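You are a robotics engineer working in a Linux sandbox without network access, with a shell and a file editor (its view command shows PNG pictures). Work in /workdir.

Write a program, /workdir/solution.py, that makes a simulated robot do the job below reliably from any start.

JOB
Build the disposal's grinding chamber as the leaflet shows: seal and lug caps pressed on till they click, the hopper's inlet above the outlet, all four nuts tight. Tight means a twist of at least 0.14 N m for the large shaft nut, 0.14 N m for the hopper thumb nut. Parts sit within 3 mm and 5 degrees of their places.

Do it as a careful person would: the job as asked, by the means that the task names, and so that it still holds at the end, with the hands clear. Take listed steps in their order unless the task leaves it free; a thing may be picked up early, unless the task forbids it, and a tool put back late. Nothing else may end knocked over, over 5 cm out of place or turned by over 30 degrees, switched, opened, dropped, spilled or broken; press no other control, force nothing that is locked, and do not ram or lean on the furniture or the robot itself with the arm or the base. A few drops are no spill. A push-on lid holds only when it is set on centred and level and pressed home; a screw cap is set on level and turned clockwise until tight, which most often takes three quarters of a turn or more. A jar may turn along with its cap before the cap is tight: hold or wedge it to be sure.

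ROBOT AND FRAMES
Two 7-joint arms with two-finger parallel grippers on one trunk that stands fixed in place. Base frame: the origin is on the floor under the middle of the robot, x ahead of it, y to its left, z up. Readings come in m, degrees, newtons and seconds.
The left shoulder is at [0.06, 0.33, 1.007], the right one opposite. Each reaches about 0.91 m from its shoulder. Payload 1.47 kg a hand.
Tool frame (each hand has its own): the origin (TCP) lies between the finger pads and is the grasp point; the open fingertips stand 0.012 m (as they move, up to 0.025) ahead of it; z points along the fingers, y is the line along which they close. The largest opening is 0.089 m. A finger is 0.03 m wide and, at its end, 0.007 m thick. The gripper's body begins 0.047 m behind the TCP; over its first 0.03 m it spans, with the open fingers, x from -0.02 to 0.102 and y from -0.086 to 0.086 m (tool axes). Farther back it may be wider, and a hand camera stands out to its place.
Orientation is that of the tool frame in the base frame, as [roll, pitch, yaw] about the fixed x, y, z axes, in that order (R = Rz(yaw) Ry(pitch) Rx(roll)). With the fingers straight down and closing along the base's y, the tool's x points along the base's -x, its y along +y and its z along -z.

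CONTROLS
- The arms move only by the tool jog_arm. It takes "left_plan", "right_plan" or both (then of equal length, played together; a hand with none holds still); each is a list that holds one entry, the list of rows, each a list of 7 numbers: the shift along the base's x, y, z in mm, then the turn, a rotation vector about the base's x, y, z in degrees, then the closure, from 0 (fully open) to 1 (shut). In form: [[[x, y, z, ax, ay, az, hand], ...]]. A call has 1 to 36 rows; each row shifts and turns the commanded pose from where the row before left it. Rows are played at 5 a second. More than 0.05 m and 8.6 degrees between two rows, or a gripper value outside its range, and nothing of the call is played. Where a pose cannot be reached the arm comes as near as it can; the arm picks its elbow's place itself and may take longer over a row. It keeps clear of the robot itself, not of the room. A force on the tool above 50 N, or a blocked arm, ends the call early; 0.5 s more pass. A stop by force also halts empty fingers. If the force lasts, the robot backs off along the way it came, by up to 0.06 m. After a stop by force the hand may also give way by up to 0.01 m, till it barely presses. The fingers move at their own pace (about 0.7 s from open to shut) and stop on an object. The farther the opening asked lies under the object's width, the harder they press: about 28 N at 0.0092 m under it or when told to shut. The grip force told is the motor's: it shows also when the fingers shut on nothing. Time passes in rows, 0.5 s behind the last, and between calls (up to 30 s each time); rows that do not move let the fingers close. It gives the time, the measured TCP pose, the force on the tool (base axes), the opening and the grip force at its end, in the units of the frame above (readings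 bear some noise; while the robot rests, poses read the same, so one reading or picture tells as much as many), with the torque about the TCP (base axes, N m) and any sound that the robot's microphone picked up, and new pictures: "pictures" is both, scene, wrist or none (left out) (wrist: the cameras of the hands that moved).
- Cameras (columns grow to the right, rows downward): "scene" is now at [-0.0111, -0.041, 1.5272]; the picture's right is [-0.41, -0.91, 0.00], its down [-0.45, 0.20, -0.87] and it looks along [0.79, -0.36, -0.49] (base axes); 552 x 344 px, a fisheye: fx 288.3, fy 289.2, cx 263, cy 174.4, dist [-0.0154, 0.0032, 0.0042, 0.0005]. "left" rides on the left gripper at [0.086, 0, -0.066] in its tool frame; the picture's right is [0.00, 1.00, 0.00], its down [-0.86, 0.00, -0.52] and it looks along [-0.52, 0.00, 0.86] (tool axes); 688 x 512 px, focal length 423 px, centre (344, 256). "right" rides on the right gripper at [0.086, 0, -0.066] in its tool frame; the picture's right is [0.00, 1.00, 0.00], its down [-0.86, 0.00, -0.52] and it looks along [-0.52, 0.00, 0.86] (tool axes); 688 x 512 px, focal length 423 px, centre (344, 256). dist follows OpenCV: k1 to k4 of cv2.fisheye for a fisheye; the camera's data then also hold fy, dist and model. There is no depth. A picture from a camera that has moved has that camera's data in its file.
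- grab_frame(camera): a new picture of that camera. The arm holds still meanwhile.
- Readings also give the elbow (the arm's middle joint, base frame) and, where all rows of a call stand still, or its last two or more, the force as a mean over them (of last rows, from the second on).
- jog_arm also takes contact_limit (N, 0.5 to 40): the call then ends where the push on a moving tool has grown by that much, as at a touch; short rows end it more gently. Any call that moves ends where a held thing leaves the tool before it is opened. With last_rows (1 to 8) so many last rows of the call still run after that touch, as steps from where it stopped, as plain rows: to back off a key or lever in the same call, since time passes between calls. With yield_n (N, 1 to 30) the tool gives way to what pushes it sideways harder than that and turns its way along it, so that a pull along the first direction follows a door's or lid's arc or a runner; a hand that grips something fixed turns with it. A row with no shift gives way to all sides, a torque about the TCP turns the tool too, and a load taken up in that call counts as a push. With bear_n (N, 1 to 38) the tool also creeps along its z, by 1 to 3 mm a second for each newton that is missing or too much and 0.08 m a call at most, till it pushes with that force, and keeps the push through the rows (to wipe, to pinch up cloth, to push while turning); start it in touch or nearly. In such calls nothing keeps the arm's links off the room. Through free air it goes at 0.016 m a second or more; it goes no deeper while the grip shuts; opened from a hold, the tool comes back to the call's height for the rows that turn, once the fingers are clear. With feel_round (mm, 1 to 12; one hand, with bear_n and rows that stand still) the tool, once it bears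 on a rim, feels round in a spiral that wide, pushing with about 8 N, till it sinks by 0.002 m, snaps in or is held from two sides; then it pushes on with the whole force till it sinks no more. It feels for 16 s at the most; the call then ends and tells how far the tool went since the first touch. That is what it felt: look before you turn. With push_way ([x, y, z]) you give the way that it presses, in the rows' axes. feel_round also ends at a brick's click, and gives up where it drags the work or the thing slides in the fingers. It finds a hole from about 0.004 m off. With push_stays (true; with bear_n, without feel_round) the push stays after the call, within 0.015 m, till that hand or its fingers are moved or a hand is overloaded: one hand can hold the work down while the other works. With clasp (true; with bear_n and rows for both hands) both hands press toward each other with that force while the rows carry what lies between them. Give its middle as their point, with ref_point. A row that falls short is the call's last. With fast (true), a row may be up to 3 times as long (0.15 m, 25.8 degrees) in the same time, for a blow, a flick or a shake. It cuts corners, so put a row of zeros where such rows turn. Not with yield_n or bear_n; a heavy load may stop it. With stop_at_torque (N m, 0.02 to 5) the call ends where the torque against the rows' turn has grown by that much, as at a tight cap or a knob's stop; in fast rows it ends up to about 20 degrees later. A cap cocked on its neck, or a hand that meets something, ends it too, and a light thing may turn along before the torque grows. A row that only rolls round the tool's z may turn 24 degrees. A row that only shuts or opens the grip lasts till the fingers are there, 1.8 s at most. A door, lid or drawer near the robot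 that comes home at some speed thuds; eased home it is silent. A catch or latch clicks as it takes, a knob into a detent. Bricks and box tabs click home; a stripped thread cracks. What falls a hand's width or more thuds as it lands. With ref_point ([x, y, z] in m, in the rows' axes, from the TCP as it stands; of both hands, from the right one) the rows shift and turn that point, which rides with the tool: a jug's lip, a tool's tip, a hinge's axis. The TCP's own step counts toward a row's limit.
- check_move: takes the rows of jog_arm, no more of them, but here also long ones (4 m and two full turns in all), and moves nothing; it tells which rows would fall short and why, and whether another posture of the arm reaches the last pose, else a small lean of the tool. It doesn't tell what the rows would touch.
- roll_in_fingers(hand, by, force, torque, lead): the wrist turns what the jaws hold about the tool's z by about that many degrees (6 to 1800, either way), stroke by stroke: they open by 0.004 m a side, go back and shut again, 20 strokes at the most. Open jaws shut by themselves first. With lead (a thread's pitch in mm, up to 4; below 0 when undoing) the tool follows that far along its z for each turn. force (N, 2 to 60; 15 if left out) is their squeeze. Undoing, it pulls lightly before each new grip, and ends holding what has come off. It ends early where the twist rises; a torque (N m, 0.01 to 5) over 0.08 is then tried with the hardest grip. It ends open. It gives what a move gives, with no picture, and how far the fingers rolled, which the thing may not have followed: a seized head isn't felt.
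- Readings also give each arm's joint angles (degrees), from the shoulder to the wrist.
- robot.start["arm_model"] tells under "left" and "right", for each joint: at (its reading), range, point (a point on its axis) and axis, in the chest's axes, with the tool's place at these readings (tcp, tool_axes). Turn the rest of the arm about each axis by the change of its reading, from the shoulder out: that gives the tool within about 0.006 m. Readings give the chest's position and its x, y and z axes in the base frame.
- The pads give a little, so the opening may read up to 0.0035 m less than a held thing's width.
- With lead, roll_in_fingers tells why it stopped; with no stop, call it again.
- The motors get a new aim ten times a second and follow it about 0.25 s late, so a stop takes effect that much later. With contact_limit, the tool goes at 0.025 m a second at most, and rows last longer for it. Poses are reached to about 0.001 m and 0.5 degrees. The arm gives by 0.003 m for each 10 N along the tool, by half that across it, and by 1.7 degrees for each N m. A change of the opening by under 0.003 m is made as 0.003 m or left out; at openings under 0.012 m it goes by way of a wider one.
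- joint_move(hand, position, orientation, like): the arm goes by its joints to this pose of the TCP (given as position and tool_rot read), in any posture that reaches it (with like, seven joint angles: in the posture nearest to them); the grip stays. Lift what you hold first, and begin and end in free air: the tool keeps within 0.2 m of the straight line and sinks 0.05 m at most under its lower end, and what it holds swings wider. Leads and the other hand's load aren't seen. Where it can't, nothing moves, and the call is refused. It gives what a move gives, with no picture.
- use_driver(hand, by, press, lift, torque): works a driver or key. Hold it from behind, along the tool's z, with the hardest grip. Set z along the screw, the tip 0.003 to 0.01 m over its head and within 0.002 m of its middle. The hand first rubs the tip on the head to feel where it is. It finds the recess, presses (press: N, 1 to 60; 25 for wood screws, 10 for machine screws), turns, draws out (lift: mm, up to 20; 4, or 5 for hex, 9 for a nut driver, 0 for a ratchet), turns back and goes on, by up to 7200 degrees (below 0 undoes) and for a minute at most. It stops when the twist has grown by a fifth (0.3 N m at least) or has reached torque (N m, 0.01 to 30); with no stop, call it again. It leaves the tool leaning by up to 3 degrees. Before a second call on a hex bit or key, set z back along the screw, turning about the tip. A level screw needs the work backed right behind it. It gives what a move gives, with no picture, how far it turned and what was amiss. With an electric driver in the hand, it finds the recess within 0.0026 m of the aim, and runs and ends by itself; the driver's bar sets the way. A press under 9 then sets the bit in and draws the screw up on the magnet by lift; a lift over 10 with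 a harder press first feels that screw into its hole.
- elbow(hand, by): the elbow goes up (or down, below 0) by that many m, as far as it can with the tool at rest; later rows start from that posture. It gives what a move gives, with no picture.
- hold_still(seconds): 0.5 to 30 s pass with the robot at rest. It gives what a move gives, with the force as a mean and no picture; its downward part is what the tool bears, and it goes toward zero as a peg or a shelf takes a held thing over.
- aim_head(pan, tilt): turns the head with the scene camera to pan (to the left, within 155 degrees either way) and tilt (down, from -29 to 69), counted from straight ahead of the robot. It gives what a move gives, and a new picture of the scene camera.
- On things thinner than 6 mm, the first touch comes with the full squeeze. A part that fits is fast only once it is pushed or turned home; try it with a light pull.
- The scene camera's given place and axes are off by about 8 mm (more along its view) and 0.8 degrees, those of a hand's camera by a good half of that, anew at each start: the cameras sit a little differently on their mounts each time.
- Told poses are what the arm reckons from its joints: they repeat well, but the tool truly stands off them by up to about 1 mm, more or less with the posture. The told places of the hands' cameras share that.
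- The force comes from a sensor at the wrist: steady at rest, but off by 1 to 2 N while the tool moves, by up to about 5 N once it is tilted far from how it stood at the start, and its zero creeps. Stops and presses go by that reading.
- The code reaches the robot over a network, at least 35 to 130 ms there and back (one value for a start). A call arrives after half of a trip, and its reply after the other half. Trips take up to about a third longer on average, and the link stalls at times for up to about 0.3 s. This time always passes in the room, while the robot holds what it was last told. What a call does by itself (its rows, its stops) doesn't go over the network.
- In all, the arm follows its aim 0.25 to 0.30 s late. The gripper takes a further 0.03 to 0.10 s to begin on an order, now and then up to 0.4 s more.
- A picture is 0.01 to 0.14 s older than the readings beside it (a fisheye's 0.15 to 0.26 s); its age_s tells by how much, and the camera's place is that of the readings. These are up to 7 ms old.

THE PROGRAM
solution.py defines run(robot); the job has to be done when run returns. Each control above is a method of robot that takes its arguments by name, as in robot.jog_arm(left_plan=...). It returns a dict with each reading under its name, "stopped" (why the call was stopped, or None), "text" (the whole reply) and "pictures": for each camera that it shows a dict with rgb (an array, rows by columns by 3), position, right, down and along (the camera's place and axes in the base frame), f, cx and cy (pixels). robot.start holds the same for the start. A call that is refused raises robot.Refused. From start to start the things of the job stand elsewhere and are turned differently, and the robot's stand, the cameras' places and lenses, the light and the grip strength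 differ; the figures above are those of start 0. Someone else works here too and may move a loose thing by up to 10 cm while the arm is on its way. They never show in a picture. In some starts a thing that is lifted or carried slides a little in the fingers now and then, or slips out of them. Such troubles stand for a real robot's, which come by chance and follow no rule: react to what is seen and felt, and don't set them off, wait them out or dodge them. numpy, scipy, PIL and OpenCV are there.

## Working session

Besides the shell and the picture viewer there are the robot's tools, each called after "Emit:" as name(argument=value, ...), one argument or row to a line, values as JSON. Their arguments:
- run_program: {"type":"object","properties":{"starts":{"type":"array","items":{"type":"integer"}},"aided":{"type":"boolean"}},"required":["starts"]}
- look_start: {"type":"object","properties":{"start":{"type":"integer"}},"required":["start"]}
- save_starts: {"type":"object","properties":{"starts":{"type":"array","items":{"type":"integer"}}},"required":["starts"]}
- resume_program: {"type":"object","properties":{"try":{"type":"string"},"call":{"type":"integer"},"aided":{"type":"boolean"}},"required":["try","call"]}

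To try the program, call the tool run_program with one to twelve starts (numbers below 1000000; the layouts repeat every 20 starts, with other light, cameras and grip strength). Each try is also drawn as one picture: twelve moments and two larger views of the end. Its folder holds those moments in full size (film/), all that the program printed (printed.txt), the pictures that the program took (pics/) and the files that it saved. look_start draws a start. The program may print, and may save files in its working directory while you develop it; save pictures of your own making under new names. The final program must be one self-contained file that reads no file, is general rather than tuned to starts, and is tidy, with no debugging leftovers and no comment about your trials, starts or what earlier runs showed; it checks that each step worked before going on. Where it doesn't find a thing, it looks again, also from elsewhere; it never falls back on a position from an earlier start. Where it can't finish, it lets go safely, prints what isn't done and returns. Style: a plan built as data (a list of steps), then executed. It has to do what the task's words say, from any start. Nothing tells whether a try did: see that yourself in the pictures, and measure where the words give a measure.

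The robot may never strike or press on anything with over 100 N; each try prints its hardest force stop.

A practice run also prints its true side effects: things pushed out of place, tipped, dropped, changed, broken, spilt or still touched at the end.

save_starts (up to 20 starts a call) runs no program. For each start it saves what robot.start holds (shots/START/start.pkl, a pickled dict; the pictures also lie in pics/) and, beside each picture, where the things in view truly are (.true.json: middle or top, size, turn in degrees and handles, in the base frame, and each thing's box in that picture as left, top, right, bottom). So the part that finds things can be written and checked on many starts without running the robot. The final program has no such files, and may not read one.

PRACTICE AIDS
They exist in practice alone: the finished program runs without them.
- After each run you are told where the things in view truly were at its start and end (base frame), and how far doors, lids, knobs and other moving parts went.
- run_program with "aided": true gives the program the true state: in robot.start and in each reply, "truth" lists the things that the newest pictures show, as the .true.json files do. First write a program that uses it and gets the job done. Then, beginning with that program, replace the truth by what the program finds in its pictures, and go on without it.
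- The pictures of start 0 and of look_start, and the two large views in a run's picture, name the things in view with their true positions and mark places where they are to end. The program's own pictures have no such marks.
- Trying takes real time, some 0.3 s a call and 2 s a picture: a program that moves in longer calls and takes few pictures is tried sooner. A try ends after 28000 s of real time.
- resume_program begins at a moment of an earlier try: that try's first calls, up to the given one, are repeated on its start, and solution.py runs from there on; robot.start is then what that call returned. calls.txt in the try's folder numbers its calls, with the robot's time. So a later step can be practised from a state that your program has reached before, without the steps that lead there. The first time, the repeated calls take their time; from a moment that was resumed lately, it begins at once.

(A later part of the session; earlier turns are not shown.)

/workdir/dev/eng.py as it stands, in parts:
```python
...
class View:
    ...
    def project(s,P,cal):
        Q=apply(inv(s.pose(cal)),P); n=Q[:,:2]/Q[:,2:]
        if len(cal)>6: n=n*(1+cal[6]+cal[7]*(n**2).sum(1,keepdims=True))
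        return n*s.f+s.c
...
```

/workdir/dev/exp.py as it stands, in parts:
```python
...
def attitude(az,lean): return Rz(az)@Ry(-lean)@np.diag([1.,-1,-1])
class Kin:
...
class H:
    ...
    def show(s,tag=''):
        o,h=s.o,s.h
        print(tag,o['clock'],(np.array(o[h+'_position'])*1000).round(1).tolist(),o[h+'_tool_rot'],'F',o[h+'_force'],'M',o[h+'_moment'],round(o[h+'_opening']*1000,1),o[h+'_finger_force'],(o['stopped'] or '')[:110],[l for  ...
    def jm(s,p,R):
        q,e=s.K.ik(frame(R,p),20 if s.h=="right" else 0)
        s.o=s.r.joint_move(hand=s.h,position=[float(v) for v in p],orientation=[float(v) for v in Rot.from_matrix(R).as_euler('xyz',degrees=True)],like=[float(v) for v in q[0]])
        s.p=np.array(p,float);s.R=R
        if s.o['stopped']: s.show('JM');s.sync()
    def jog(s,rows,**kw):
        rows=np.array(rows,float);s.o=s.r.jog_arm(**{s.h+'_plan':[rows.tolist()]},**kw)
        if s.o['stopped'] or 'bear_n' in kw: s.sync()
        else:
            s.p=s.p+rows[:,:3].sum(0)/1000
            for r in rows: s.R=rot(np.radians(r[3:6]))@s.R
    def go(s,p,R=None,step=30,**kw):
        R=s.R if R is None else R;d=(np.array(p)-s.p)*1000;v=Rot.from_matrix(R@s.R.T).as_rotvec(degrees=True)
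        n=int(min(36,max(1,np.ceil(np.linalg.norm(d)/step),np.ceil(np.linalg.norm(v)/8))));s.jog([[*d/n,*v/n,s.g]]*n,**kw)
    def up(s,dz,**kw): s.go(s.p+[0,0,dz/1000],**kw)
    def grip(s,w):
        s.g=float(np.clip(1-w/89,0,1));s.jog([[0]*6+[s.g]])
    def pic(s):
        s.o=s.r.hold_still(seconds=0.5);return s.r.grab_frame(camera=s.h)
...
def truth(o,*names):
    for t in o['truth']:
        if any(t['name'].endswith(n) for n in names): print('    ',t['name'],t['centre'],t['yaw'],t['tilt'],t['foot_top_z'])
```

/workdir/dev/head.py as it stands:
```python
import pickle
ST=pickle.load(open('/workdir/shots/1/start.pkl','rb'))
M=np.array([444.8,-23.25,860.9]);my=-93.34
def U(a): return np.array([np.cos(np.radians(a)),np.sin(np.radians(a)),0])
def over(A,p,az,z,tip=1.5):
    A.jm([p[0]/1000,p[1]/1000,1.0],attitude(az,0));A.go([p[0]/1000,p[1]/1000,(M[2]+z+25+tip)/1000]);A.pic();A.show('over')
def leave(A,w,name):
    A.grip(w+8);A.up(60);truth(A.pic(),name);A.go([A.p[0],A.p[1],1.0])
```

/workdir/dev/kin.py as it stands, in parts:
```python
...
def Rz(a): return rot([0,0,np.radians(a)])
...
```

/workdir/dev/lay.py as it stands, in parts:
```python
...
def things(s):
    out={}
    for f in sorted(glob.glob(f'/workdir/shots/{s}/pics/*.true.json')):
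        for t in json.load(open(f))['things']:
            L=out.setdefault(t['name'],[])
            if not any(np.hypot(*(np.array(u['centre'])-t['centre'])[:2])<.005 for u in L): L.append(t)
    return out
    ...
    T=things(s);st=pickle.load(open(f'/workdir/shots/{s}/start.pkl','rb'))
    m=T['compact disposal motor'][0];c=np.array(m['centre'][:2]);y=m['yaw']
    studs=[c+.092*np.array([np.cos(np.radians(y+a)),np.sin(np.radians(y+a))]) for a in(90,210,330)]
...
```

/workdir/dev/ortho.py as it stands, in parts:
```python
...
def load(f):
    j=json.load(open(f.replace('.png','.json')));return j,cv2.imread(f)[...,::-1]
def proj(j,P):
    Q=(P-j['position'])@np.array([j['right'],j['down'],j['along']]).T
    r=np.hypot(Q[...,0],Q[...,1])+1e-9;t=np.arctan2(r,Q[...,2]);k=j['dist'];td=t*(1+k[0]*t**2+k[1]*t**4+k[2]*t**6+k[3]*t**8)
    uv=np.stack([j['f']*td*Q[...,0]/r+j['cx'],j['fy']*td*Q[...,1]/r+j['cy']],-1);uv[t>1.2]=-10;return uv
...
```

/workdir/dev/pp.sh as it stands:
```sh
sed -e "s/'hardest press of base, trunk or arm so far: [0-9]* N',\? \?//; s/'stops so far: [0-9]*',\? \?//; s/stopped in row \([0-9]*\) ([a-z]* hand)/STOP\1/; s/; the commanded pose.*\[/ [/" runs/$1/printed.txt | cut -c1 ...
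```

View /tmp/m.png

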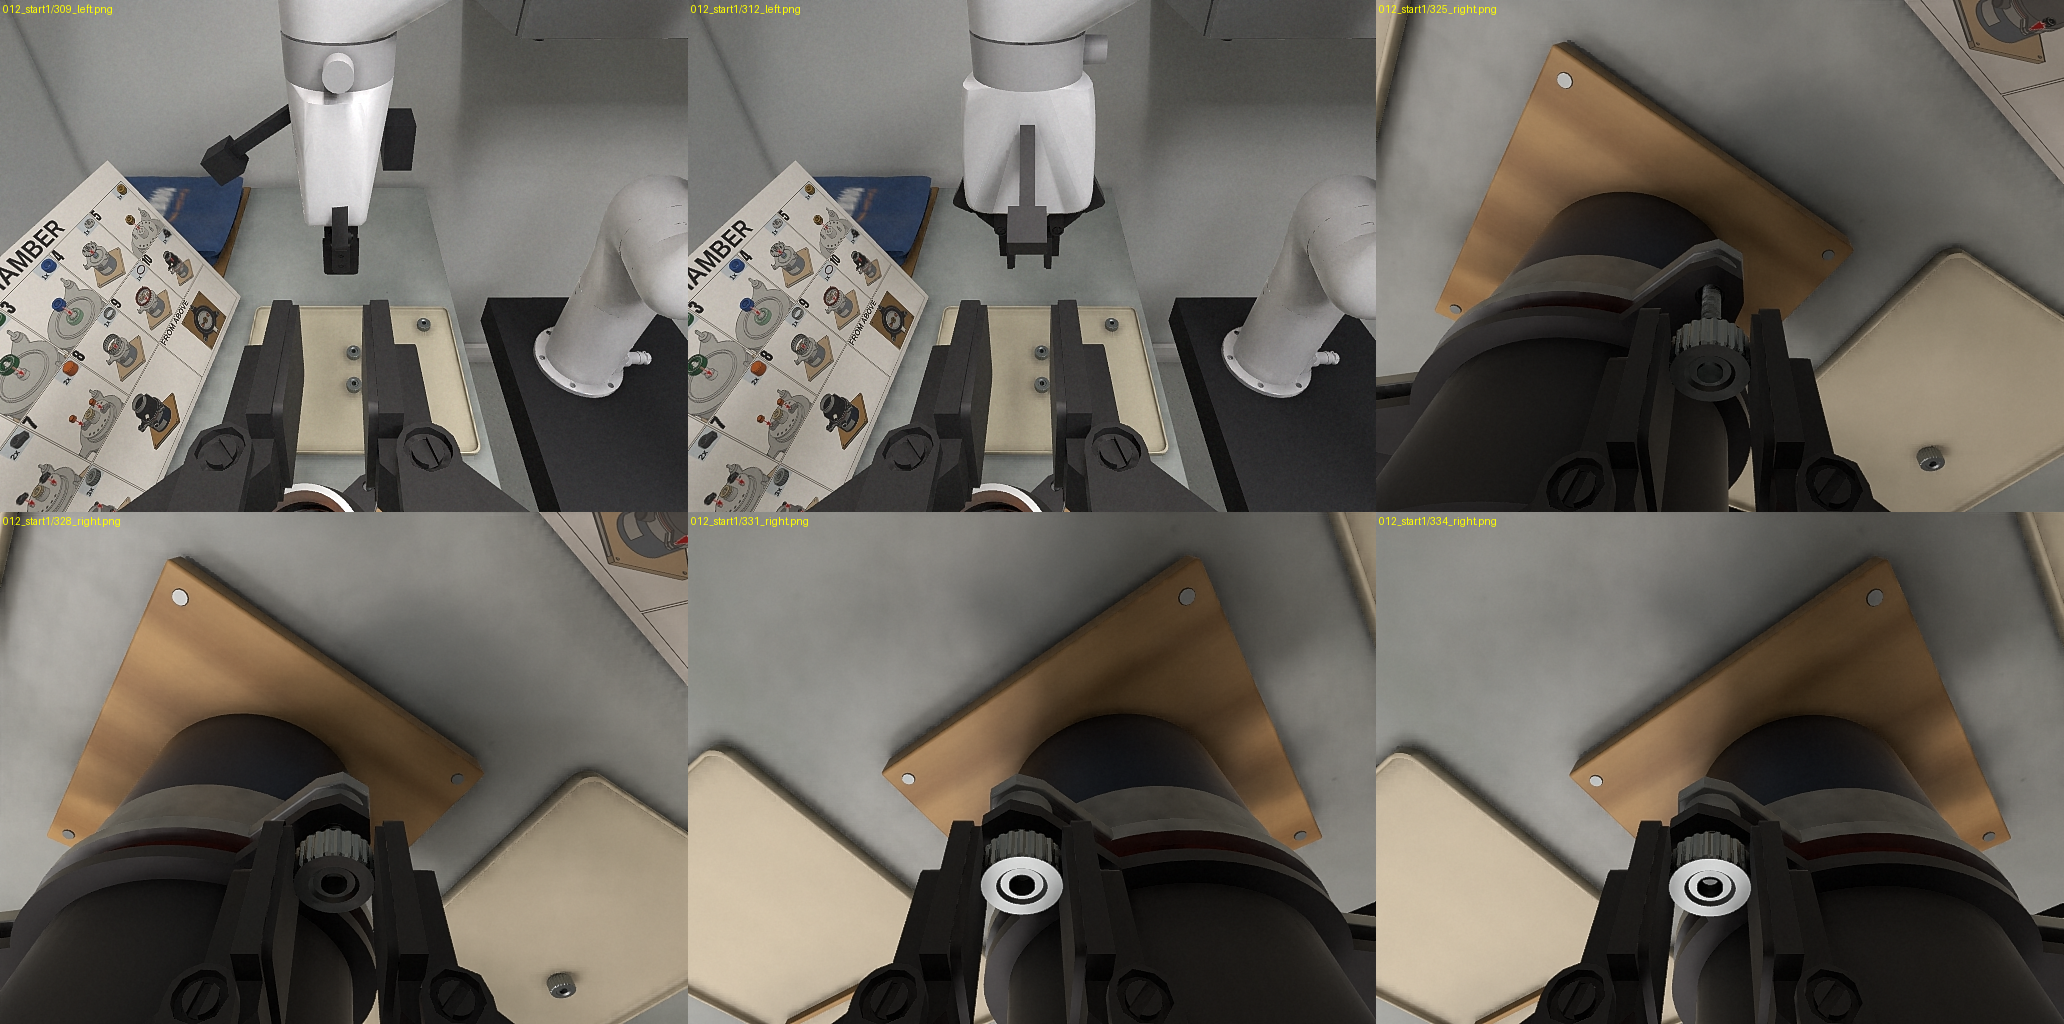

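```bash
cd /workdir; cat > /tmp/t.py <<'E'
import sys;sys.path.insert(0,'dev')
from eng import *
cal=np.r_[.0046,.0019,-.0035,np.radians([-.22,-.46,.28])];ims=[]
for k in (309,312):
    v=View(f'runs/012_start1/pics/{k}_left.png');Z,X=np.meshgrid(np.arange(220,-40,-.25),np.arange(120,-120,-.25),indexing='ij')
    P=np.c_[.4205+X.ravel()/1000,0*X.ravel()-.25,1.0497+Z.ravel()/1000];uv=v.project(P,cal).reshape(*X.shape,2).astype(np.float32)
    o=cv2.remap(v.rgb,uv[...,0],uv[...,1],cv2.INTER_CUBIC).copy()
    for z in range(-40,220,20): cv2.line(o,(0,(220-z)*4),(960,(220-z)*4),(255,255,0));cv2.putText(o,str(z),(0,(220-z)*4-2),0,.5,(255,0,0))
    for x in range(-120,120,20): cv2.line(o,((120-x)*4,0),((120-x)*4,1040),(255,255,0));cv2.putText(o,str(x),((120-x)*4,14),0,.5,(255,0,0))
    ims.append(o)
cv2.imwrite('/tmp/m.png',np.hstack(ims)[...,::-1])
E
python3 /tmp/t.py
```

```text
(no output)
```

View /tmp/m.png

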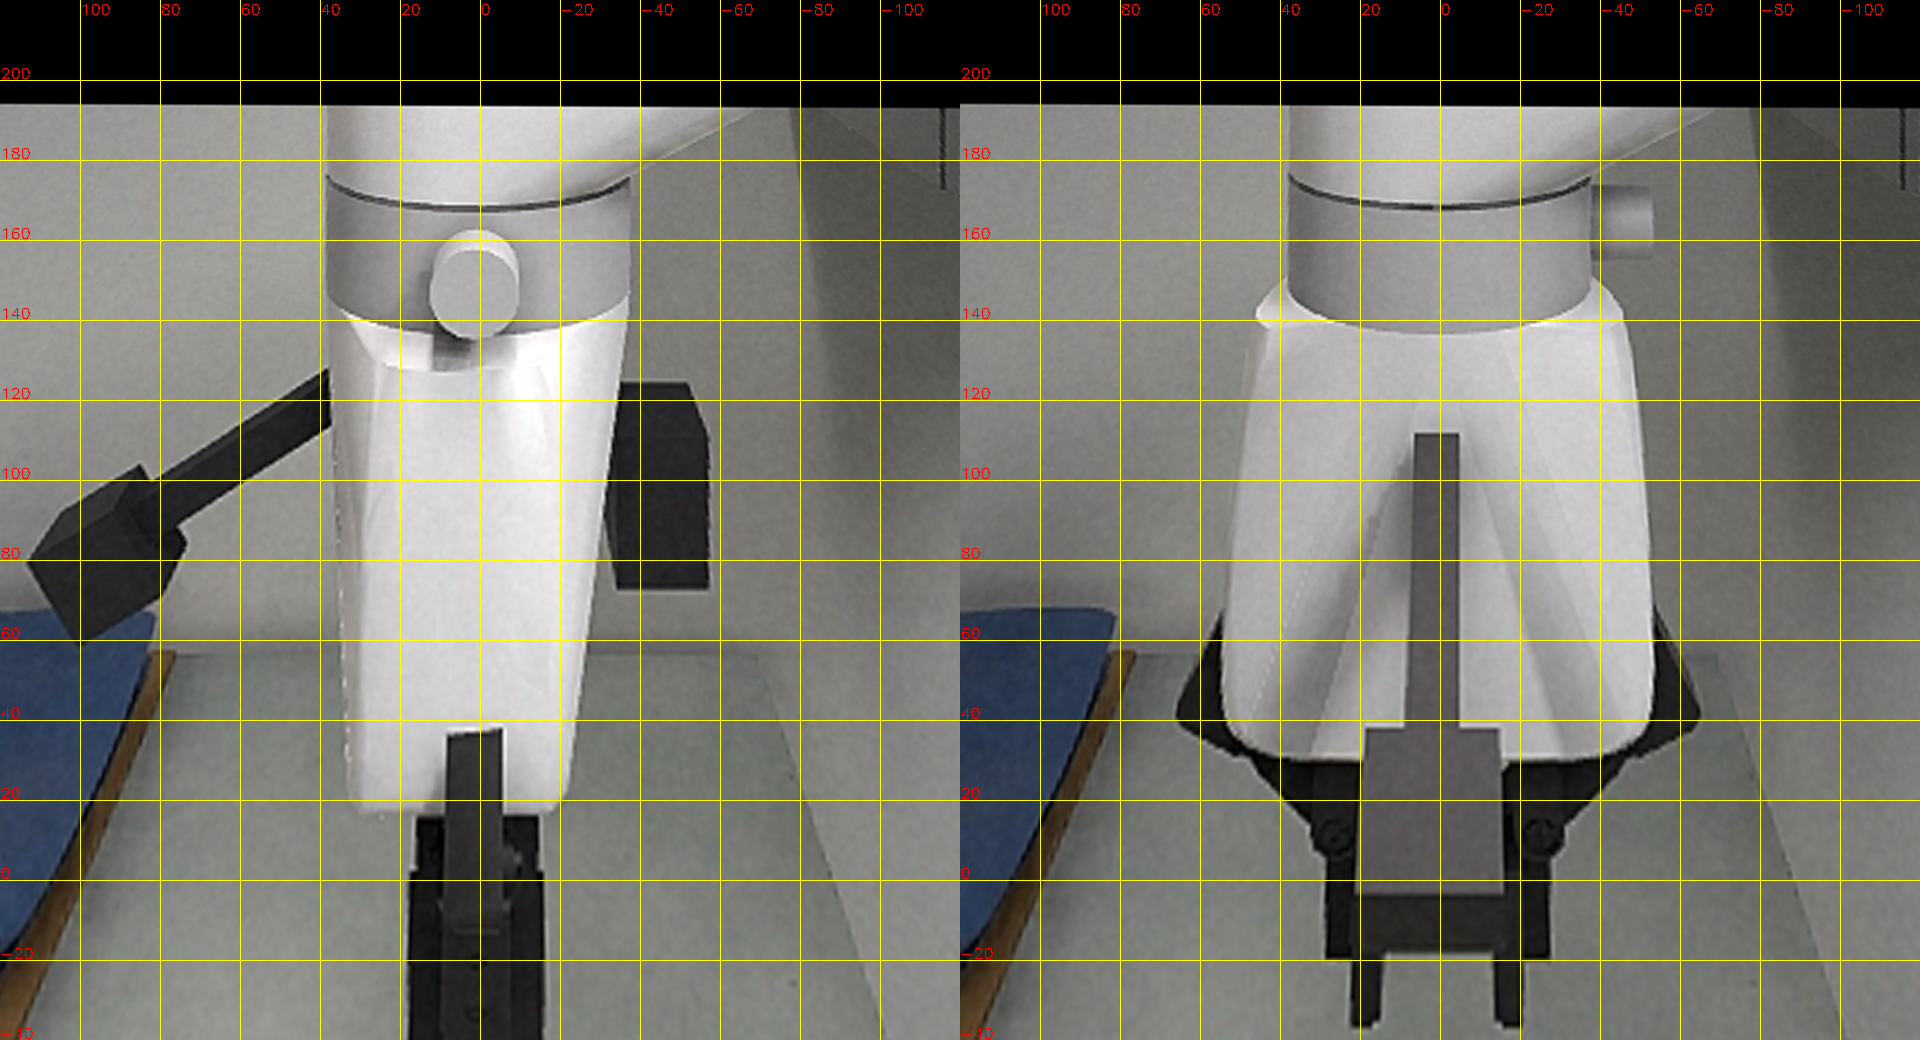

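```bash
cd /workdir; cat > /tmp/t.py <<'E'
import sys;sys.path.insert(0,'dev')
from ortho import *
from lay import things
from kin import Rz
ims=[]
for s in range(20):
    m=things(s)['compact disposal motor'][0];c=np.array(m['centre'][:2]);y=m['yaw'];a=-42 if s==6 else 0
    X,Y=np.meshgrid(np.arange(.3,-.34,-.002),np.arange(.5,-.5,-.002),indexing='ij');P=np.stack([X,Y,0*X+.74],-1)@Rz(a).T+[*c,0]
    j,im=load(f'shots/{s}/pics/000_scene.png');uv=proj(j,P).astype(np.float32);o=cv2.remap(im,uv[...,0],uv[...,1],cv2.INTER_CUBIC).copy()
    studs=np.array([c+.092*np.array([np.cos(np.radians(y+a)),np.sin(np.radians(y+a))]) for a in(90,210,330)])
    d=next(d for d in np.arange(0,.3,.002) if np.linalg.norm(studs-[d,0]-[.06,-.33],axis=1).max()<.70)
    for x in (-.1,-.2): cv2.line(o,(230,int((.3-x)/.002)),(270,int((.3-x)/.002)),(255,255,0))
    B=np.array([[1,1,0],[1,-1,0],[-1,-1,0],[-1,1,0]])*.09@Rz(y-a).T-[d,0,0];cv2.polylines(o,[np.c_[(.5-B[:,1])/.002,(.3-B[:,0])/.002].astype(int)],True,(0,255,0))
    cv2.putText(o,'%d drag %d'%(s,d*1000),(5,20),0,.7,(255,255,0),2);ims.append(o)
Image.fromarray(np.vstack([np.hstack(ims[i:i+4]) for i in range(0,20,4)])).save('/tmp/m.png')
E
python3 /tmp/t.py
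```

```text
(no output)
```

View /tmp/m.png

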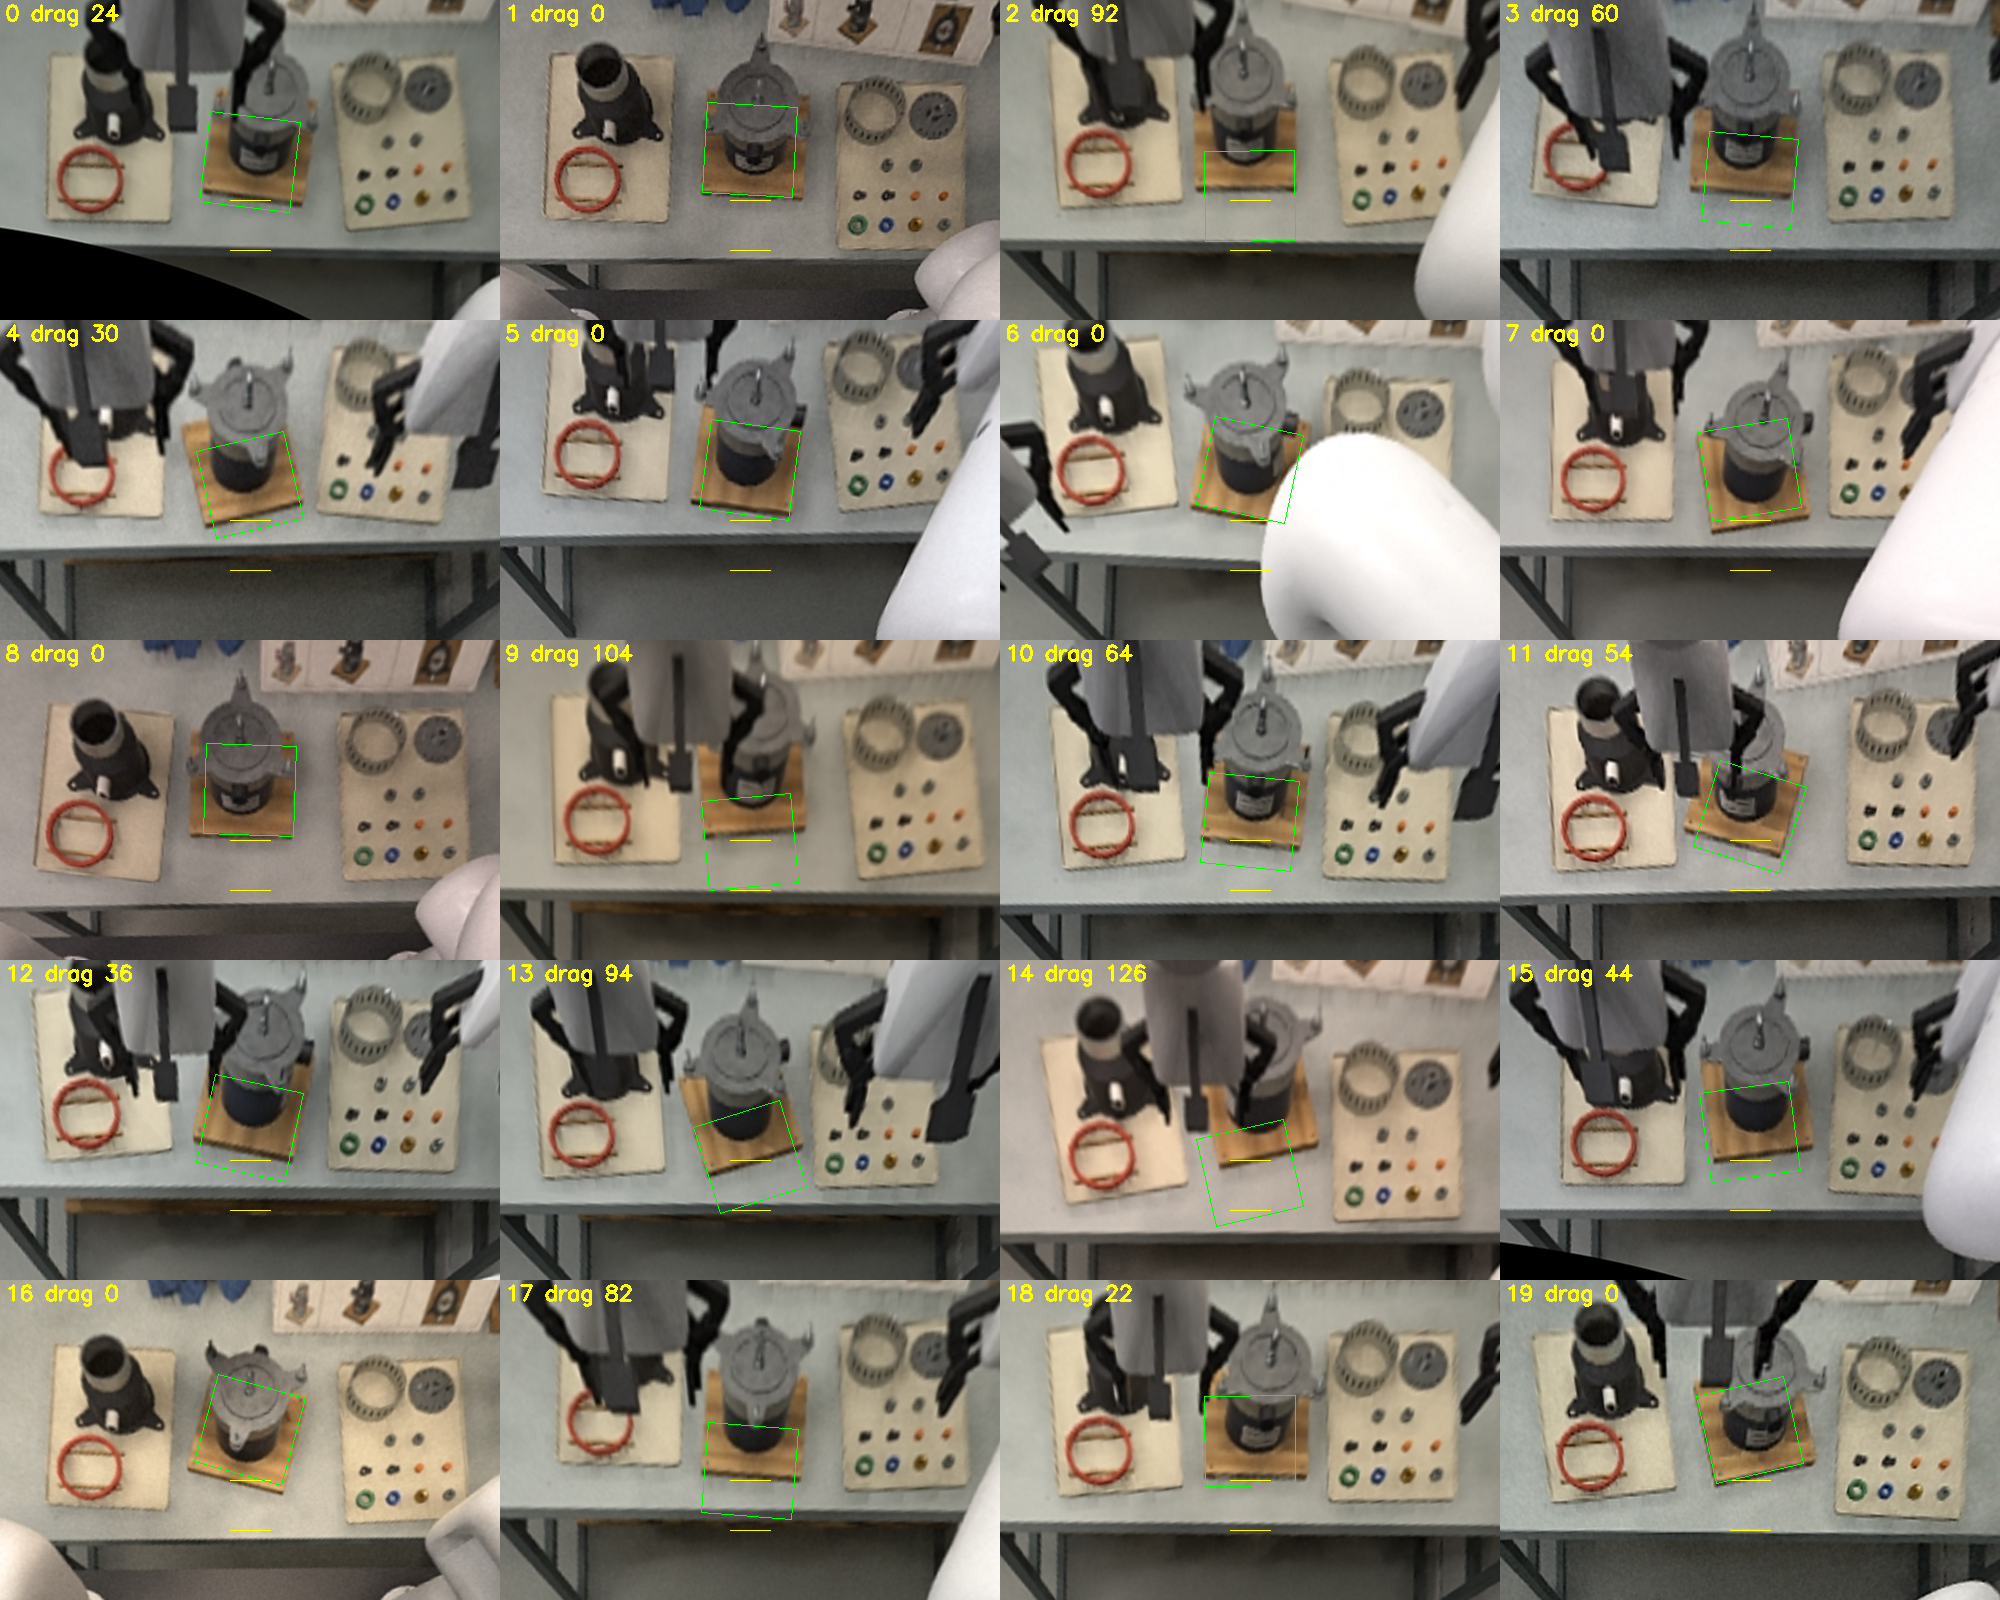

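```bash
cd /workdir; tail -3 runs/012_start1/calls.txt; cat dev/kin.py dev/exp.py dev/head.py > solution.py; cat >> solution.py <<'E'
def run(robot):
    A=H(robot,'right',Kin(ST,'right'));A.g=1-27/89;a=my+90;S=M+92*U(a)
    A.grip(28);A.go([S[0]/1000,S[1]/1000,.9025],attitude(a+35,0));A.show('free');A.grip(0);A.show('grip')
    for k in range(17):
        A.jog([[0,0,0,0,0,-4,1]]*1+[[0]*6+[1]]*2,**({'pictures':'wrist'} if k%4==0 else {}));A.show('more')
        if k%4==0: truth(A.o,'thumb nut','motor')
    A.grip(28);A.go(A.p,attitude(a+35,0));A.grip(0)
    for k in range(8):
        A.jog([[0,0,0,0,0,-4,1]]*2+[[0]*6+[1]]*2);A.show('more')
    truth(A.pic(),'thumb nut','motor')
E
```

```text
300 590.1 s jog_arm
301 593.7 s jog_arm
302 593.8 s grab_frame
```

Emit:
resume_program(
  try="012_start1",
  call=301,
  aided=true,
)

```text
start 1: the program ran to its end; ended at 638 s after 33 calls; force stops 0; side effects: cham nut1 is still touched; picture: runs/013_start1/film.png
truly, at the start (base frame, m): compact disposal motor middle [0.447, -0.023, 0.825], turned -93.0 degrees; shaft spacer middle [0.288, -0.281, 0.749], turned -90.0 degrees; flywheel middle [0.506, -0.374, 0.754], turned -90.0 degrees; swivel lug middle [0.347, -0.229, 0.748], turned -90.0 degrees; swivel lug middle [0.346, -0.285, 0.748], turned -90.0 degrees; grind ring middle [0.503, -0.252, 0.762], turned -90.0 degrees; body gasket middle [0.375, 0.305, 0.756], turned -92.0 degrees; hopper middle [0.525, 0.247, 0.796], turned -92.0 degrees; shaft seal middle [0.289, -0.225, 0.748], turned -90.0 degrees; large shaft nut middle [0.288, -0.337, 0.75], turned -90.0 degrees; lug cap middle [0.346, -0.338, 0.749], turned -90.0 degrees; lug cap middle [0.346, -0.394, 0.749], turned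 -90.0 degrees; hopper thumb nut middle [0.288, -0.393, 0.75], turned -90.0 degrees; hopper thumb nut middle [0.404, -0.282, 0.75], turned -90.0 degrees; hopper thumb nut middle [0.404, -0.338, 0.75], turned -90.0 degrees; flywheel tray middle [0.406, -0.31, 0.745], turned -90.0 degrees
truly, at the end (base frame, m): compact disposal motor middle [0.447, -0.023, 0.825], turned -93.0 degrees; flywheel middle [0.445, -0.024, 0.89], turned 85.0 degrees; swivel lug middle [0.442, -0.058, 0.889], turned -95.0 degrees; grind ring middle [0.445, -0.023, 0.879], turned -4.0 degrees; body gasket middle [0.444, -0.023, 0.865], turned -92.0 degrees; hopper middle [0.454, -0.024, 0.922], turned -93.0 degrees; large shaft nut middle [0.445, -0.023, 0.907], turned -36.0 degrees; lug cap middle [0.443, -0.054, 0.899], turned -6.0 degrees; hopper thumb nut middle [0.288, -0.393, 0.75], turned -90.0 degrees; hopper thumb nut middle [0.537, -0.029, 0.88], turned -81.0 degrees; hopper thumb nut middle [0.404, -0.338, 0.75], turned -90.0 degrees; grinding chamber leaflet middle [0.725, -0.266, 0.873], turned -97.0 degrees; blue work t-shirt middle [0.827, 0.099, 0.78], its own corners (two of the hem, then the upper outer ends) [[0.71, 0.109, 0.742], [0.838, 0.117, 0.742], [0.726, -0.005, 0.742], [0.754, 0.169, 0.741]], the middle of its top edge [0.961, 0.075, 0.745], 13% lying open; hopper tray middle [0.463, 0.267, 0.746], turned -92.0 degrees; flywheel tray middle [0.406, -0.31, 0.745], turned -90.0 degrees
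 [536.2, -28.2, 902.4] [180.0, 0.2, -28.3] F [-1.2, 0.2, 0.2] M [-0.04, -0.12, 0.09] 22.0 28.6  ['hardest press of base, trunk or arm so far: 60 N', 'stops so far: 2']
more 619.0 [536.3, -28.1, 902.5] [180.0, 0.2, -32.1] F [-0.8, 0.1, 0.2] M [0.08, -0.18, 0.03] 22.0 28.0  ['hardest press of base, trunk or arm so far: 60 N', 'stops so far: 2']
more 620.2 [536.3, -28.1, 902.6] [-179.9, 0.2, -36.1] F [-0.6, 0.4, 0.1] M [-0.01, -0.14, 0.01] 21.5 28.0  ['hardest press of base, trunk or arm so far: 60 N', 'stops so far: 2']
     compact disposal motor [0.447, -0.023, 0.825] -93.0 0 [0.74, 0.911]
     hopper thumb nut [0.288, -0.393, 0.75] -90.0 0 [0.744, 0.756]
     hopper thumb nut [0.537, -0.029, 0.88] -80.0 0 [0.874, 0.886]
     hopper thumb nut [0.404, -0.338, 0.75] -90.0 0 [0.744, 0.756]
more 627.1 [537.3, -28.8, 902.4] [179.8, -0.2, 24.2] F [2.5, -1.5, 0.0] M [-0.1, -0.22, 0.22] 21.2 27.6  ['hardest press of base, trunk or arm so far: 60 N', 'stops so far: 2']
more 628.5 [536.8, -28.9, 902.4] [179.7, -0.1, 16.3] F [1.6, -1.8, -0.3] M [-0.15, -0.14, 0.22] 21.5 28.0  ['hardest press of base, trunk or arm so far: 60 N', 'stops so far: 2']
more 630.0 [536.6, -28.9, 902.5] [-180.0, -0.3, 8.0] F [0.5, -2.3, 0.3] M [-0.07, -0.08, 0.11] 22.0 28.1  ['hardest press of base, trunk or arm so far: 60 N', 'stops so far: 2']
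more 631.4 [536.8, -28.7, 902.4] [179.8, -0.2, 0.1] F [0.1, -2.9, 0.5] M [-0.08, -0.15, -0.03] 21.5 28.1  ['hardest press of base, trunk or arm so far: 60 N', 'stops so far: 2']
more 632.9 [536.5, -28.7, 902.3] [-179.9, -0.1, -8.1] F [-0.7, -0.9, 0.2] M [-0.09, -0.12, 0.07] 20.9 28.1  ['hardest press of base, trunk or arm so far: 60 N', 'stops so far: 2']
more 634.3 [536.2, -28.6, 902.3] [-179.9, -0.1, -15.9] F [-0.7, -0.2, 0.1] M [0.11, -0.2, 0.15] 21.5 27.7  ['hardest press of base, trunk or arm so far: 60 N', 'stops so far: 2']
more 635.8 [536.2, -28.4, 902.2] [-179.9, -0.1, -24.0] F [-0.3, 0.3, -0.1] M [0.05, -0.13, 0.12] 22.0 28.1  ['hardest press of base, trunk or arm so far: 60 N', 'stops so far: 2']
more 637.2 [535.9, -28.3, 902.4] [-179.9, 0.0, -32.2] F [-0.3, 0.8, 0.0] M [0.13, -0.2, 0.02] 22.0 27.8  ['hardest press of base, trunk or arm so far: 60 N', 'stops so far: 2']
     compact disposal motor [0.447, -0.023, 0.825] -93.0 0 [0.74, 0.911]
     hopper thumb nut [0.288, -0.393, 0.75] -90.0 0 [0.744, 0.756]
     hopper thumb nut [0.537, -0.029, 0.88] -81.0 0 [0.874, 0.886]
     hopper thumb nut [0.404, -0.338, 0.75] -90.0 0 [0.744, 0.756]
```

```bash
cd /workdir; sh dev/pp.sh 013_start1 | grep -v "0.744, 0.756"; cat dev/kin.py dev/exp.py > solution.py; cat >> solution.py <<'E'
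def U(a): return np.array([np.cos(np.radians(a)),np.sin(np.radians(a)),0])
def run(robot):
    A=H(robot,'right');L=H(robot,'left');L.jm([.35,.35,1.08],attitude(0,0))
    M=np.array([.716,-.028,.861])-.002*U(-77);R=attitude(22,14)
    tcp=lambda p,R:p-R@[-.010,0,.025]
    A.grip(34);A.jm(tcp(M+[0,0,.09],R),R);truth(A.pic(),'motor');A.go(tcp(M+[0,0,.013],R),step=8,contact_limit=5);A.show('down');A.grip(0);A.show('grip');A.pic()
    for k in range(6):
        A.jog([[-3.5,0,0,0,0,0,1]]*6,pictures='wrist');A.show('pull');truth(A.o,'motor')
    A.grip(34);A.show('open');A.up(90);o=A.pic();truth(o,'motor','tray')
    m=[t for t in o['truth'] if t['name'].endswith('motor')][0];C=np.array([*m['centre'][:2],.74]);a=m['yaw']+180;R=attitude(a,55)
    p=C-.1/np.cos(np.radians(a))*U(0)+[0,0,.016]-.03*U(a);A.grip(70)
    A.jm(p-R@[0,0,.018]+[-.03,0,.14],R);A.pic();A.go(p-R@[0,0,.018],step=8,contact_limit=5);A.show('before');A.pic()
    A.go(A.p+.04*U(a),step=3,contact_limit=4);A.show('touch')
    for k in range(6):
        A.jog([[3.5,0,0,0,0,0,A.g]]*6,pictures='wrist');A.show('push');truth(A.o,'motor')
    A.go(A.p+[-.06,0,.03]);A.up(150);truth(A.pic(),'motor','tray')
E
```

```text
free 597.0 [536.6, -28.6, 902.1] [180.0, 0.0, 31.6] F [-0.5, 0.5, 0.2] M [-0.08, -0.09, -0.01] 28.4 0.0  []
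grip 598.1 [536.8, -28.8, 902.1] [180.0, 0.0, 31.5] F [-0.3, -0.1, 0.2] M [-0.11, -0.1, 0.0] 22.0 27.8  []
more 599.3 [536.7, -28.7, 902.1] [-180.0, 0.0, 28.0] F [-0.4, 0.1, -0.1] M [-0.1, -0.11, 0.08] 22.0 28.1  []
     compact disposal motor [0.447, -0.023, 0.825] -93.0 0 [0.74, 0.911]
     hopper thumb nut [0.537, -0.029, 0.88] -65.0 0 [0.874, 0.886]
more 600.6 [536.7, -28.7, 902.1] [-180.0, 0.0, 24.0] F [-0.2, -0.5, 0.2] M [-0.02, -0.15, 0.12] 22.0 28.0  []
more 601.9 [536.7, -28.7, 902.1] [-180.0, 0.0, 20.0] F [-0.4, 0.1, 0.3] M [-0.05, -0.07, 0.15] 22.0 28.5  []
more 603.1 [536.7, -28.7, 902.1] [-179.9, 0.0, 15.8] F [-0.4, -0.1, 0.1] M [-0.02, -0.08, 0.11] 22.0 27.8  []
more 604.4 [536.7, -28.7, 902.0] [-179.9, 0.0, 11.9] F [-0.1, 0.0, 0.1] M [0.05, -0.04, -0.02] 21.5 28.0  []
     compact disposal motor [0.447, -0.023, 0.825] -93.0 0 [0.74, 0.911]
     hopper thumb nut [0.537, -0.029, 0.88] -71.0 0 [0.874, 0.886]
more 605.6 [536.7, -28.7, 902.0] [-179.8, 0.1, 7.7] F [-0.4, 0.3, 0.1] M [-0.11, -0.1, 0.02] 21.5 27.9  []
more 606.9 [536.5, -28.7, 902.0] [-179.8, 0.1, 3.7] F [-0.6, 0.0, 0.0] M [0.04, -0.08, -0.06] 21.2 27.7  []
more 608.1 [536.5, -28.7, 902.0] [-179.8, 0.1, 0.1] F [0.0, 0.6, 0.1] M [-0.08, -0.08, 0.17] 20.9 27.9  []
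more 609.4 [536.4, -28.6, 902.0] [-179.8, 0.1, -4.1] F [0.6, 0.7, 0.0] M [-0.13, 0.0, 0.17] 21.2 27.8  []
     compact disposal motor [0.447, -0.023, 0.825] -93.0 0 [0.74, 0.911]
     hopper thumb nut [0.537, -0.029, 0.88] -74.0 0 [0.874, 0.886]
more 610.6 [536.4, -28.6, 902.0] [-179.8, 0.1, -7.9] F [0.6, 1.2, 0.1] M [-0.08, -0.08, 0.23] 21.2 27.7  []
more 612.7 [536.2, -28.5, 902.0] [-179.8, 0.1, -11.9] F [0.2, 1.4, 0.1] M [-0.02, -0.15, 0.19] 21.2 27.9  []
more 613.9 [536.2, -28.4, 902.1] [-179.8, 0.2, -15.9] F [-1.6, 0.0, 0.3] M [0.07, -0.16, 0.14] 21.5 27.5  []
more 615.2 [536.1, -28.3, 902.2] [-179.8, 0.2, -20.0] F [0.6, 1.3, 0.1] M [-0.13, -0.05, 0.17] 22.0 27.9  []
     compact disposal motor [0.447, -0.023, 0.825] -93.0 0 [0.74, 0.911]
     hopper thumb nut [0.537, -0.029, 0.88] -80.0 0 [0.874, 0.886]
more 616.4 [536.2, -28.2, 902.3] [-180.0, 0.1, -24.0] F [0.1, 0.6, -0.2] M [-0.05, -0.03, 0.11] 22.0 28.0  []
more 617.7 [536.2, -28.2, 902.4] [180.0, 0.2, -28.3] F [-1.2, 0.2, 0.2] M [-0.04, -0.12, 0.09] 22.0 28.6  []
more 619.0 [536.3, -28.1, 902.5] [180.0, 0.2, -32.1] F [-0.8, 0.1, 0.2] M [0.08, -0.18, 0.03] 22.0 28.0  []
more 620.2 [536.3, -28.1, 902.6] [-179.9, 0.2, -36.1] F [-0.6, 0.4, 0.1] M [-0.01, -0.14, 0.01] 21.5 28.0  []
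     compact disposal motor [0.447, -0.023, 0.825] -93.0 0 [0.74, 0.911]
     hopper thumb nut [0.537, -0.029, 0.88] -80.0 0 [0.874, 0.886]
more 627.1 [537.3, -28.8, 902.4] [179.8, -0.2, 24.2] F [2.5, -1.5, 0.0] M [-0.1, -0.22, 0.22] 21.2 27.6  []
more 628.5 [536.8, -28.9, 902.4] [179.7, -0.1, 16.3] F [1.6, -1.8, -0.3] M [-0.15, -0.14, 0.22] 21.5 28.0  []
more 630.0 [536.6, -28.9, 902.5] [-180.0, -0.3, 8.0] F [0.5, -2.3, 0.3] M [-0.07, -0.08, 0.11] 22.0 28.1  []
more 631.4 [536.8, -28.7, 902.4] [179.8, -0.2, 0.1] F [0.1, -2.9, 0.5] M [-0.08, -0.15, -0.03] 21.5 28.1  []
more 632.9 [536.5, -28.7, 902.3] [-179.9, -0.1, -8.1] F [-0.7, -0.9, 0.2] M [-0.09, -0.12, 0.07] 20.9 28.1  []
more 634.3 [536.2, -28.6, 902.3] [-179.9, -0.1, -15.9] F [-0.7, -0.2, 0.1] M [0.11, -0.2, 0.15] 21.5 27.7  []
more 635.8 [536.2, -28.4, 902.2] [-179.9, -0.1, -24.0] F [-0.3, 0.3, -0.1] M [0.05, -0.13, 0.12] 22.0 28.1  []
more 637.2 [535.9, -28.3, 902.4] [-179.9, 0.0, -32.2] F [-0.3, 0.8, 0.0] M [0.13, -0.2, 0.02] 22.0 27.8  []
     compact disposal motor [0.447, -0.023, 0.825] -93.0 0 [0.74, 0.911]
     hopper thumb nut [0.537, -0.029, 0.88] -81.0 0 [0.874, 0.886]
```

Emit:
run_program(
  starts=[14],
  aided=true,
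)

```text
start 14: the program ran to its end; ended at 64 s after 37 calls; force stops 1, the hardest at 50 N; side effects: none; picture: runs/014_start14/film.png
truly, at the start (base frame, m): compact disposal motor middle [0.716, -0.028, 0.825], turned -167.0 degrees; shaft spacer middle [0.541, -0.272, 0.749], turned -89.0 degrees; flywheel middle [0.76, -0.359, 0.754], turned -89.0 degrees; swivel lug middle [0.597, -0.218, 0.748], turned -89.0 degrees; swivel lug middle [0.599, -0.274, 0.748], turned -89.0 degrees; grind ring middle [0.754, -0.238, 0.762], turned -89.0 degrees; body gasket middle [0.614, 0.278, 0.756], turned -81.0 degrees; hopper middle [0.773, 0.251, 0.796], turned -81.0 degrees; shaft seal middle [0.539, -0.216, 0.748], turned -89.0 degrees; large shaft nut middle [0.542, -0.328, 0.75], turned -89.0 degrees; lug cap middle [0.6, -0.327, 0.749], turned -89.0 degrees; lug cap middle [0.601, -0.383, 0.749], turned -89.0 degrees; hopper thumb nut middle [0.543, -0.384, 0.75], turned -89.0 degrees; hopper thumb nut middle [0.656, -0.27, 0.75], turned -89.0 degrees; hopper thumb nut middle [0.658, -0.326, 0.75], turned -89.0 degrees; flywheel tray middle [0.659, -0.298, 0.745], turned -89.0 degrees
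truly, at the end (base frame, m): compact disposal motor middle [0.681, -0.022, 0.825], turned -170.0 degrees; shaft spacer middle [0.541, -0.272, 0.749], turned -89.0 degrees; flywheel middle [0.76, -0.359, 0.754], turned -89.0 degrees; swivel lug middle [0.597, -0.218, 0.748], turned -89.0 degrees; swivel lug middle [0.599, -0.274, 0.748], turned -89.0 degrees; grind ring middle [0.754, -0.238, 0.762], turned -89.0 degrees; body gasket middle [0.614, 0.278, 0.756], turned -81.0 degrees; hopper middle [0.773, 0.251, 0.796], turned -81.0 degrees; shaft seal middle [0.539, -0.216, 0.748], turned -89.0 degrees; large shaft nut middle [0.542, -0.328, 0.75], turned -89.0 degrees; hopper thumb nut middle [0.656, -0.27, 0.75], turned -89.0 degrees; flywheel tray middle [0.659, -0.298, 0.745], turned -89.0 degrees; hopper tray middle [0.708, 0.258, 0.746], turned -81.0 degrees
23, -0.028, 0.825] -169.0 0 [0.74, 0.911]
pull 26.6 [599.6, -27.1, 901.4] [179.6, -14.7, 21.7] F [12.6, -0.8, -0.2] M [-0.02, -0.28, 0.01] 12.5 28.1  []
     compact disposal motor [0.603, -0.028, 0.825] -169.0 0 [0.74, 0.911]
open 28.1 [599.3, -27.0, 901.7] [179.6, -14.8, 21.8] F [0.1, -0.2, -0.1] M [0.02, 0.0, 0.01] 34.1 0.0  []
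     compact disposal motor [0.603, -0.028, 0.825] -169.0 0 [0.74, 0.911]
     flywheel tray [0.659, -0.298, 0.745] -89.0 0 [0.74, 0.751]
     hopper tray [0.708, 0.258, 0.746] -81.0 0 [0.74, 0.752]
before 42.1 [457.3, -36.8, 765.8] [179.7, -55.1, 11.3] F [0.0, -0.2, -0.2] M [0.02, -0.02, 0.02] 70.1 0.1  []
touch 46.2 [484.2, -31.9, 766.2] [179.8, -55.1, 11.2] F [-0.1, -0.1, 0.8] M [0.02, 0.01, 0.0] 70.3 0.6 stopped in row 12 (right hand): the force on the tool changed by as much as was asked; the commanded pose now  []
push 47.9 [484.7, -32.0, 766.7] [179.7, -54.3, 11.4] F [-0.8, -0.2, 0.9] M [0.05, -0.03, -0.02] 70.3 0.2 stopped in row 6 (right hand): the force on the tool passed its limit at 50 N (the readings are from after the ['stops so far: 1, the hardest at 50 N']
     compact disposal motor [0.603, -0.028, 0.825] -169.0 0 [0.74, 0.911]
push 50.6 [495.5, -32.0, 768.3] [179.5, -53.8, 11.7] F [-13.2, -3.8, 6.8] M [0.34, -0.07, -0.22] 63.6 0.2  ['stops so far: 1, the hardest at 50 N']
     compact disposal motor [0.614, -0.025, 0.825] -169.0 0 [0.74, 0.911]
push 52.5 [512.6, -30.1, 768.4] [179.6, -53.4, 12.4] F [-23.6, -4.7, 14.8] M [0.0, 0.05, 0.05] 70.1 12.2  ['stops so far: 1, the hardest at 50 N']
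     compact disposal motor [0.627, -0.023, 0.825] -169.0 0 [0.74, 0.911]
push 55.0 [532.8, -27.3, 768.5] [-179.5, -53.6, 12.1] F [-23.2, -2.9, 13.1] M [0.12, 0.08, 0.26] 75.6 14.5  ['stops so far: 1, the hardest at 50 N']
     compact disposal motor [0.643, -0.021, 0.825] -170.0 0 [0.74, 0.911]
push 57.4 [557.7, -25.6, 769.6] [-179.3, -53.8, 11.9] F [-18.0, 0.5, 11.7] M [0.27, 0.12, 0.24] 72.5 10.9  ['stops so far: 1, the hardest at 50 N']
     compact disposal motor [0.667, -0.021, 0.825] -170.0 0 [0.74, 0.911]
push 59.8 [573.9, -25.1, 768.9] [-179.3, -53.4, 12.0] F [-25.5, -1.8, 14.3] M [0.19, 0.16, 0.15] 75.1 17.7  ['stops so far: 1, the hardest at 50 N']
     compact disposal motor [0.681, -0.022, 0.825] -170.0 0 [0.74, 0.911]
     compact disposal motor [0.681, -0.022, 0.825] -170.0 0 [0.74, 0.911]
     flywheel tray [0.659, -0.298, 0.745] -89.0 0 [0.74, 0.751]
     hopper tray [0.708, 0.258, 0.746] -81.0 0 [0.74, 0.752]
```

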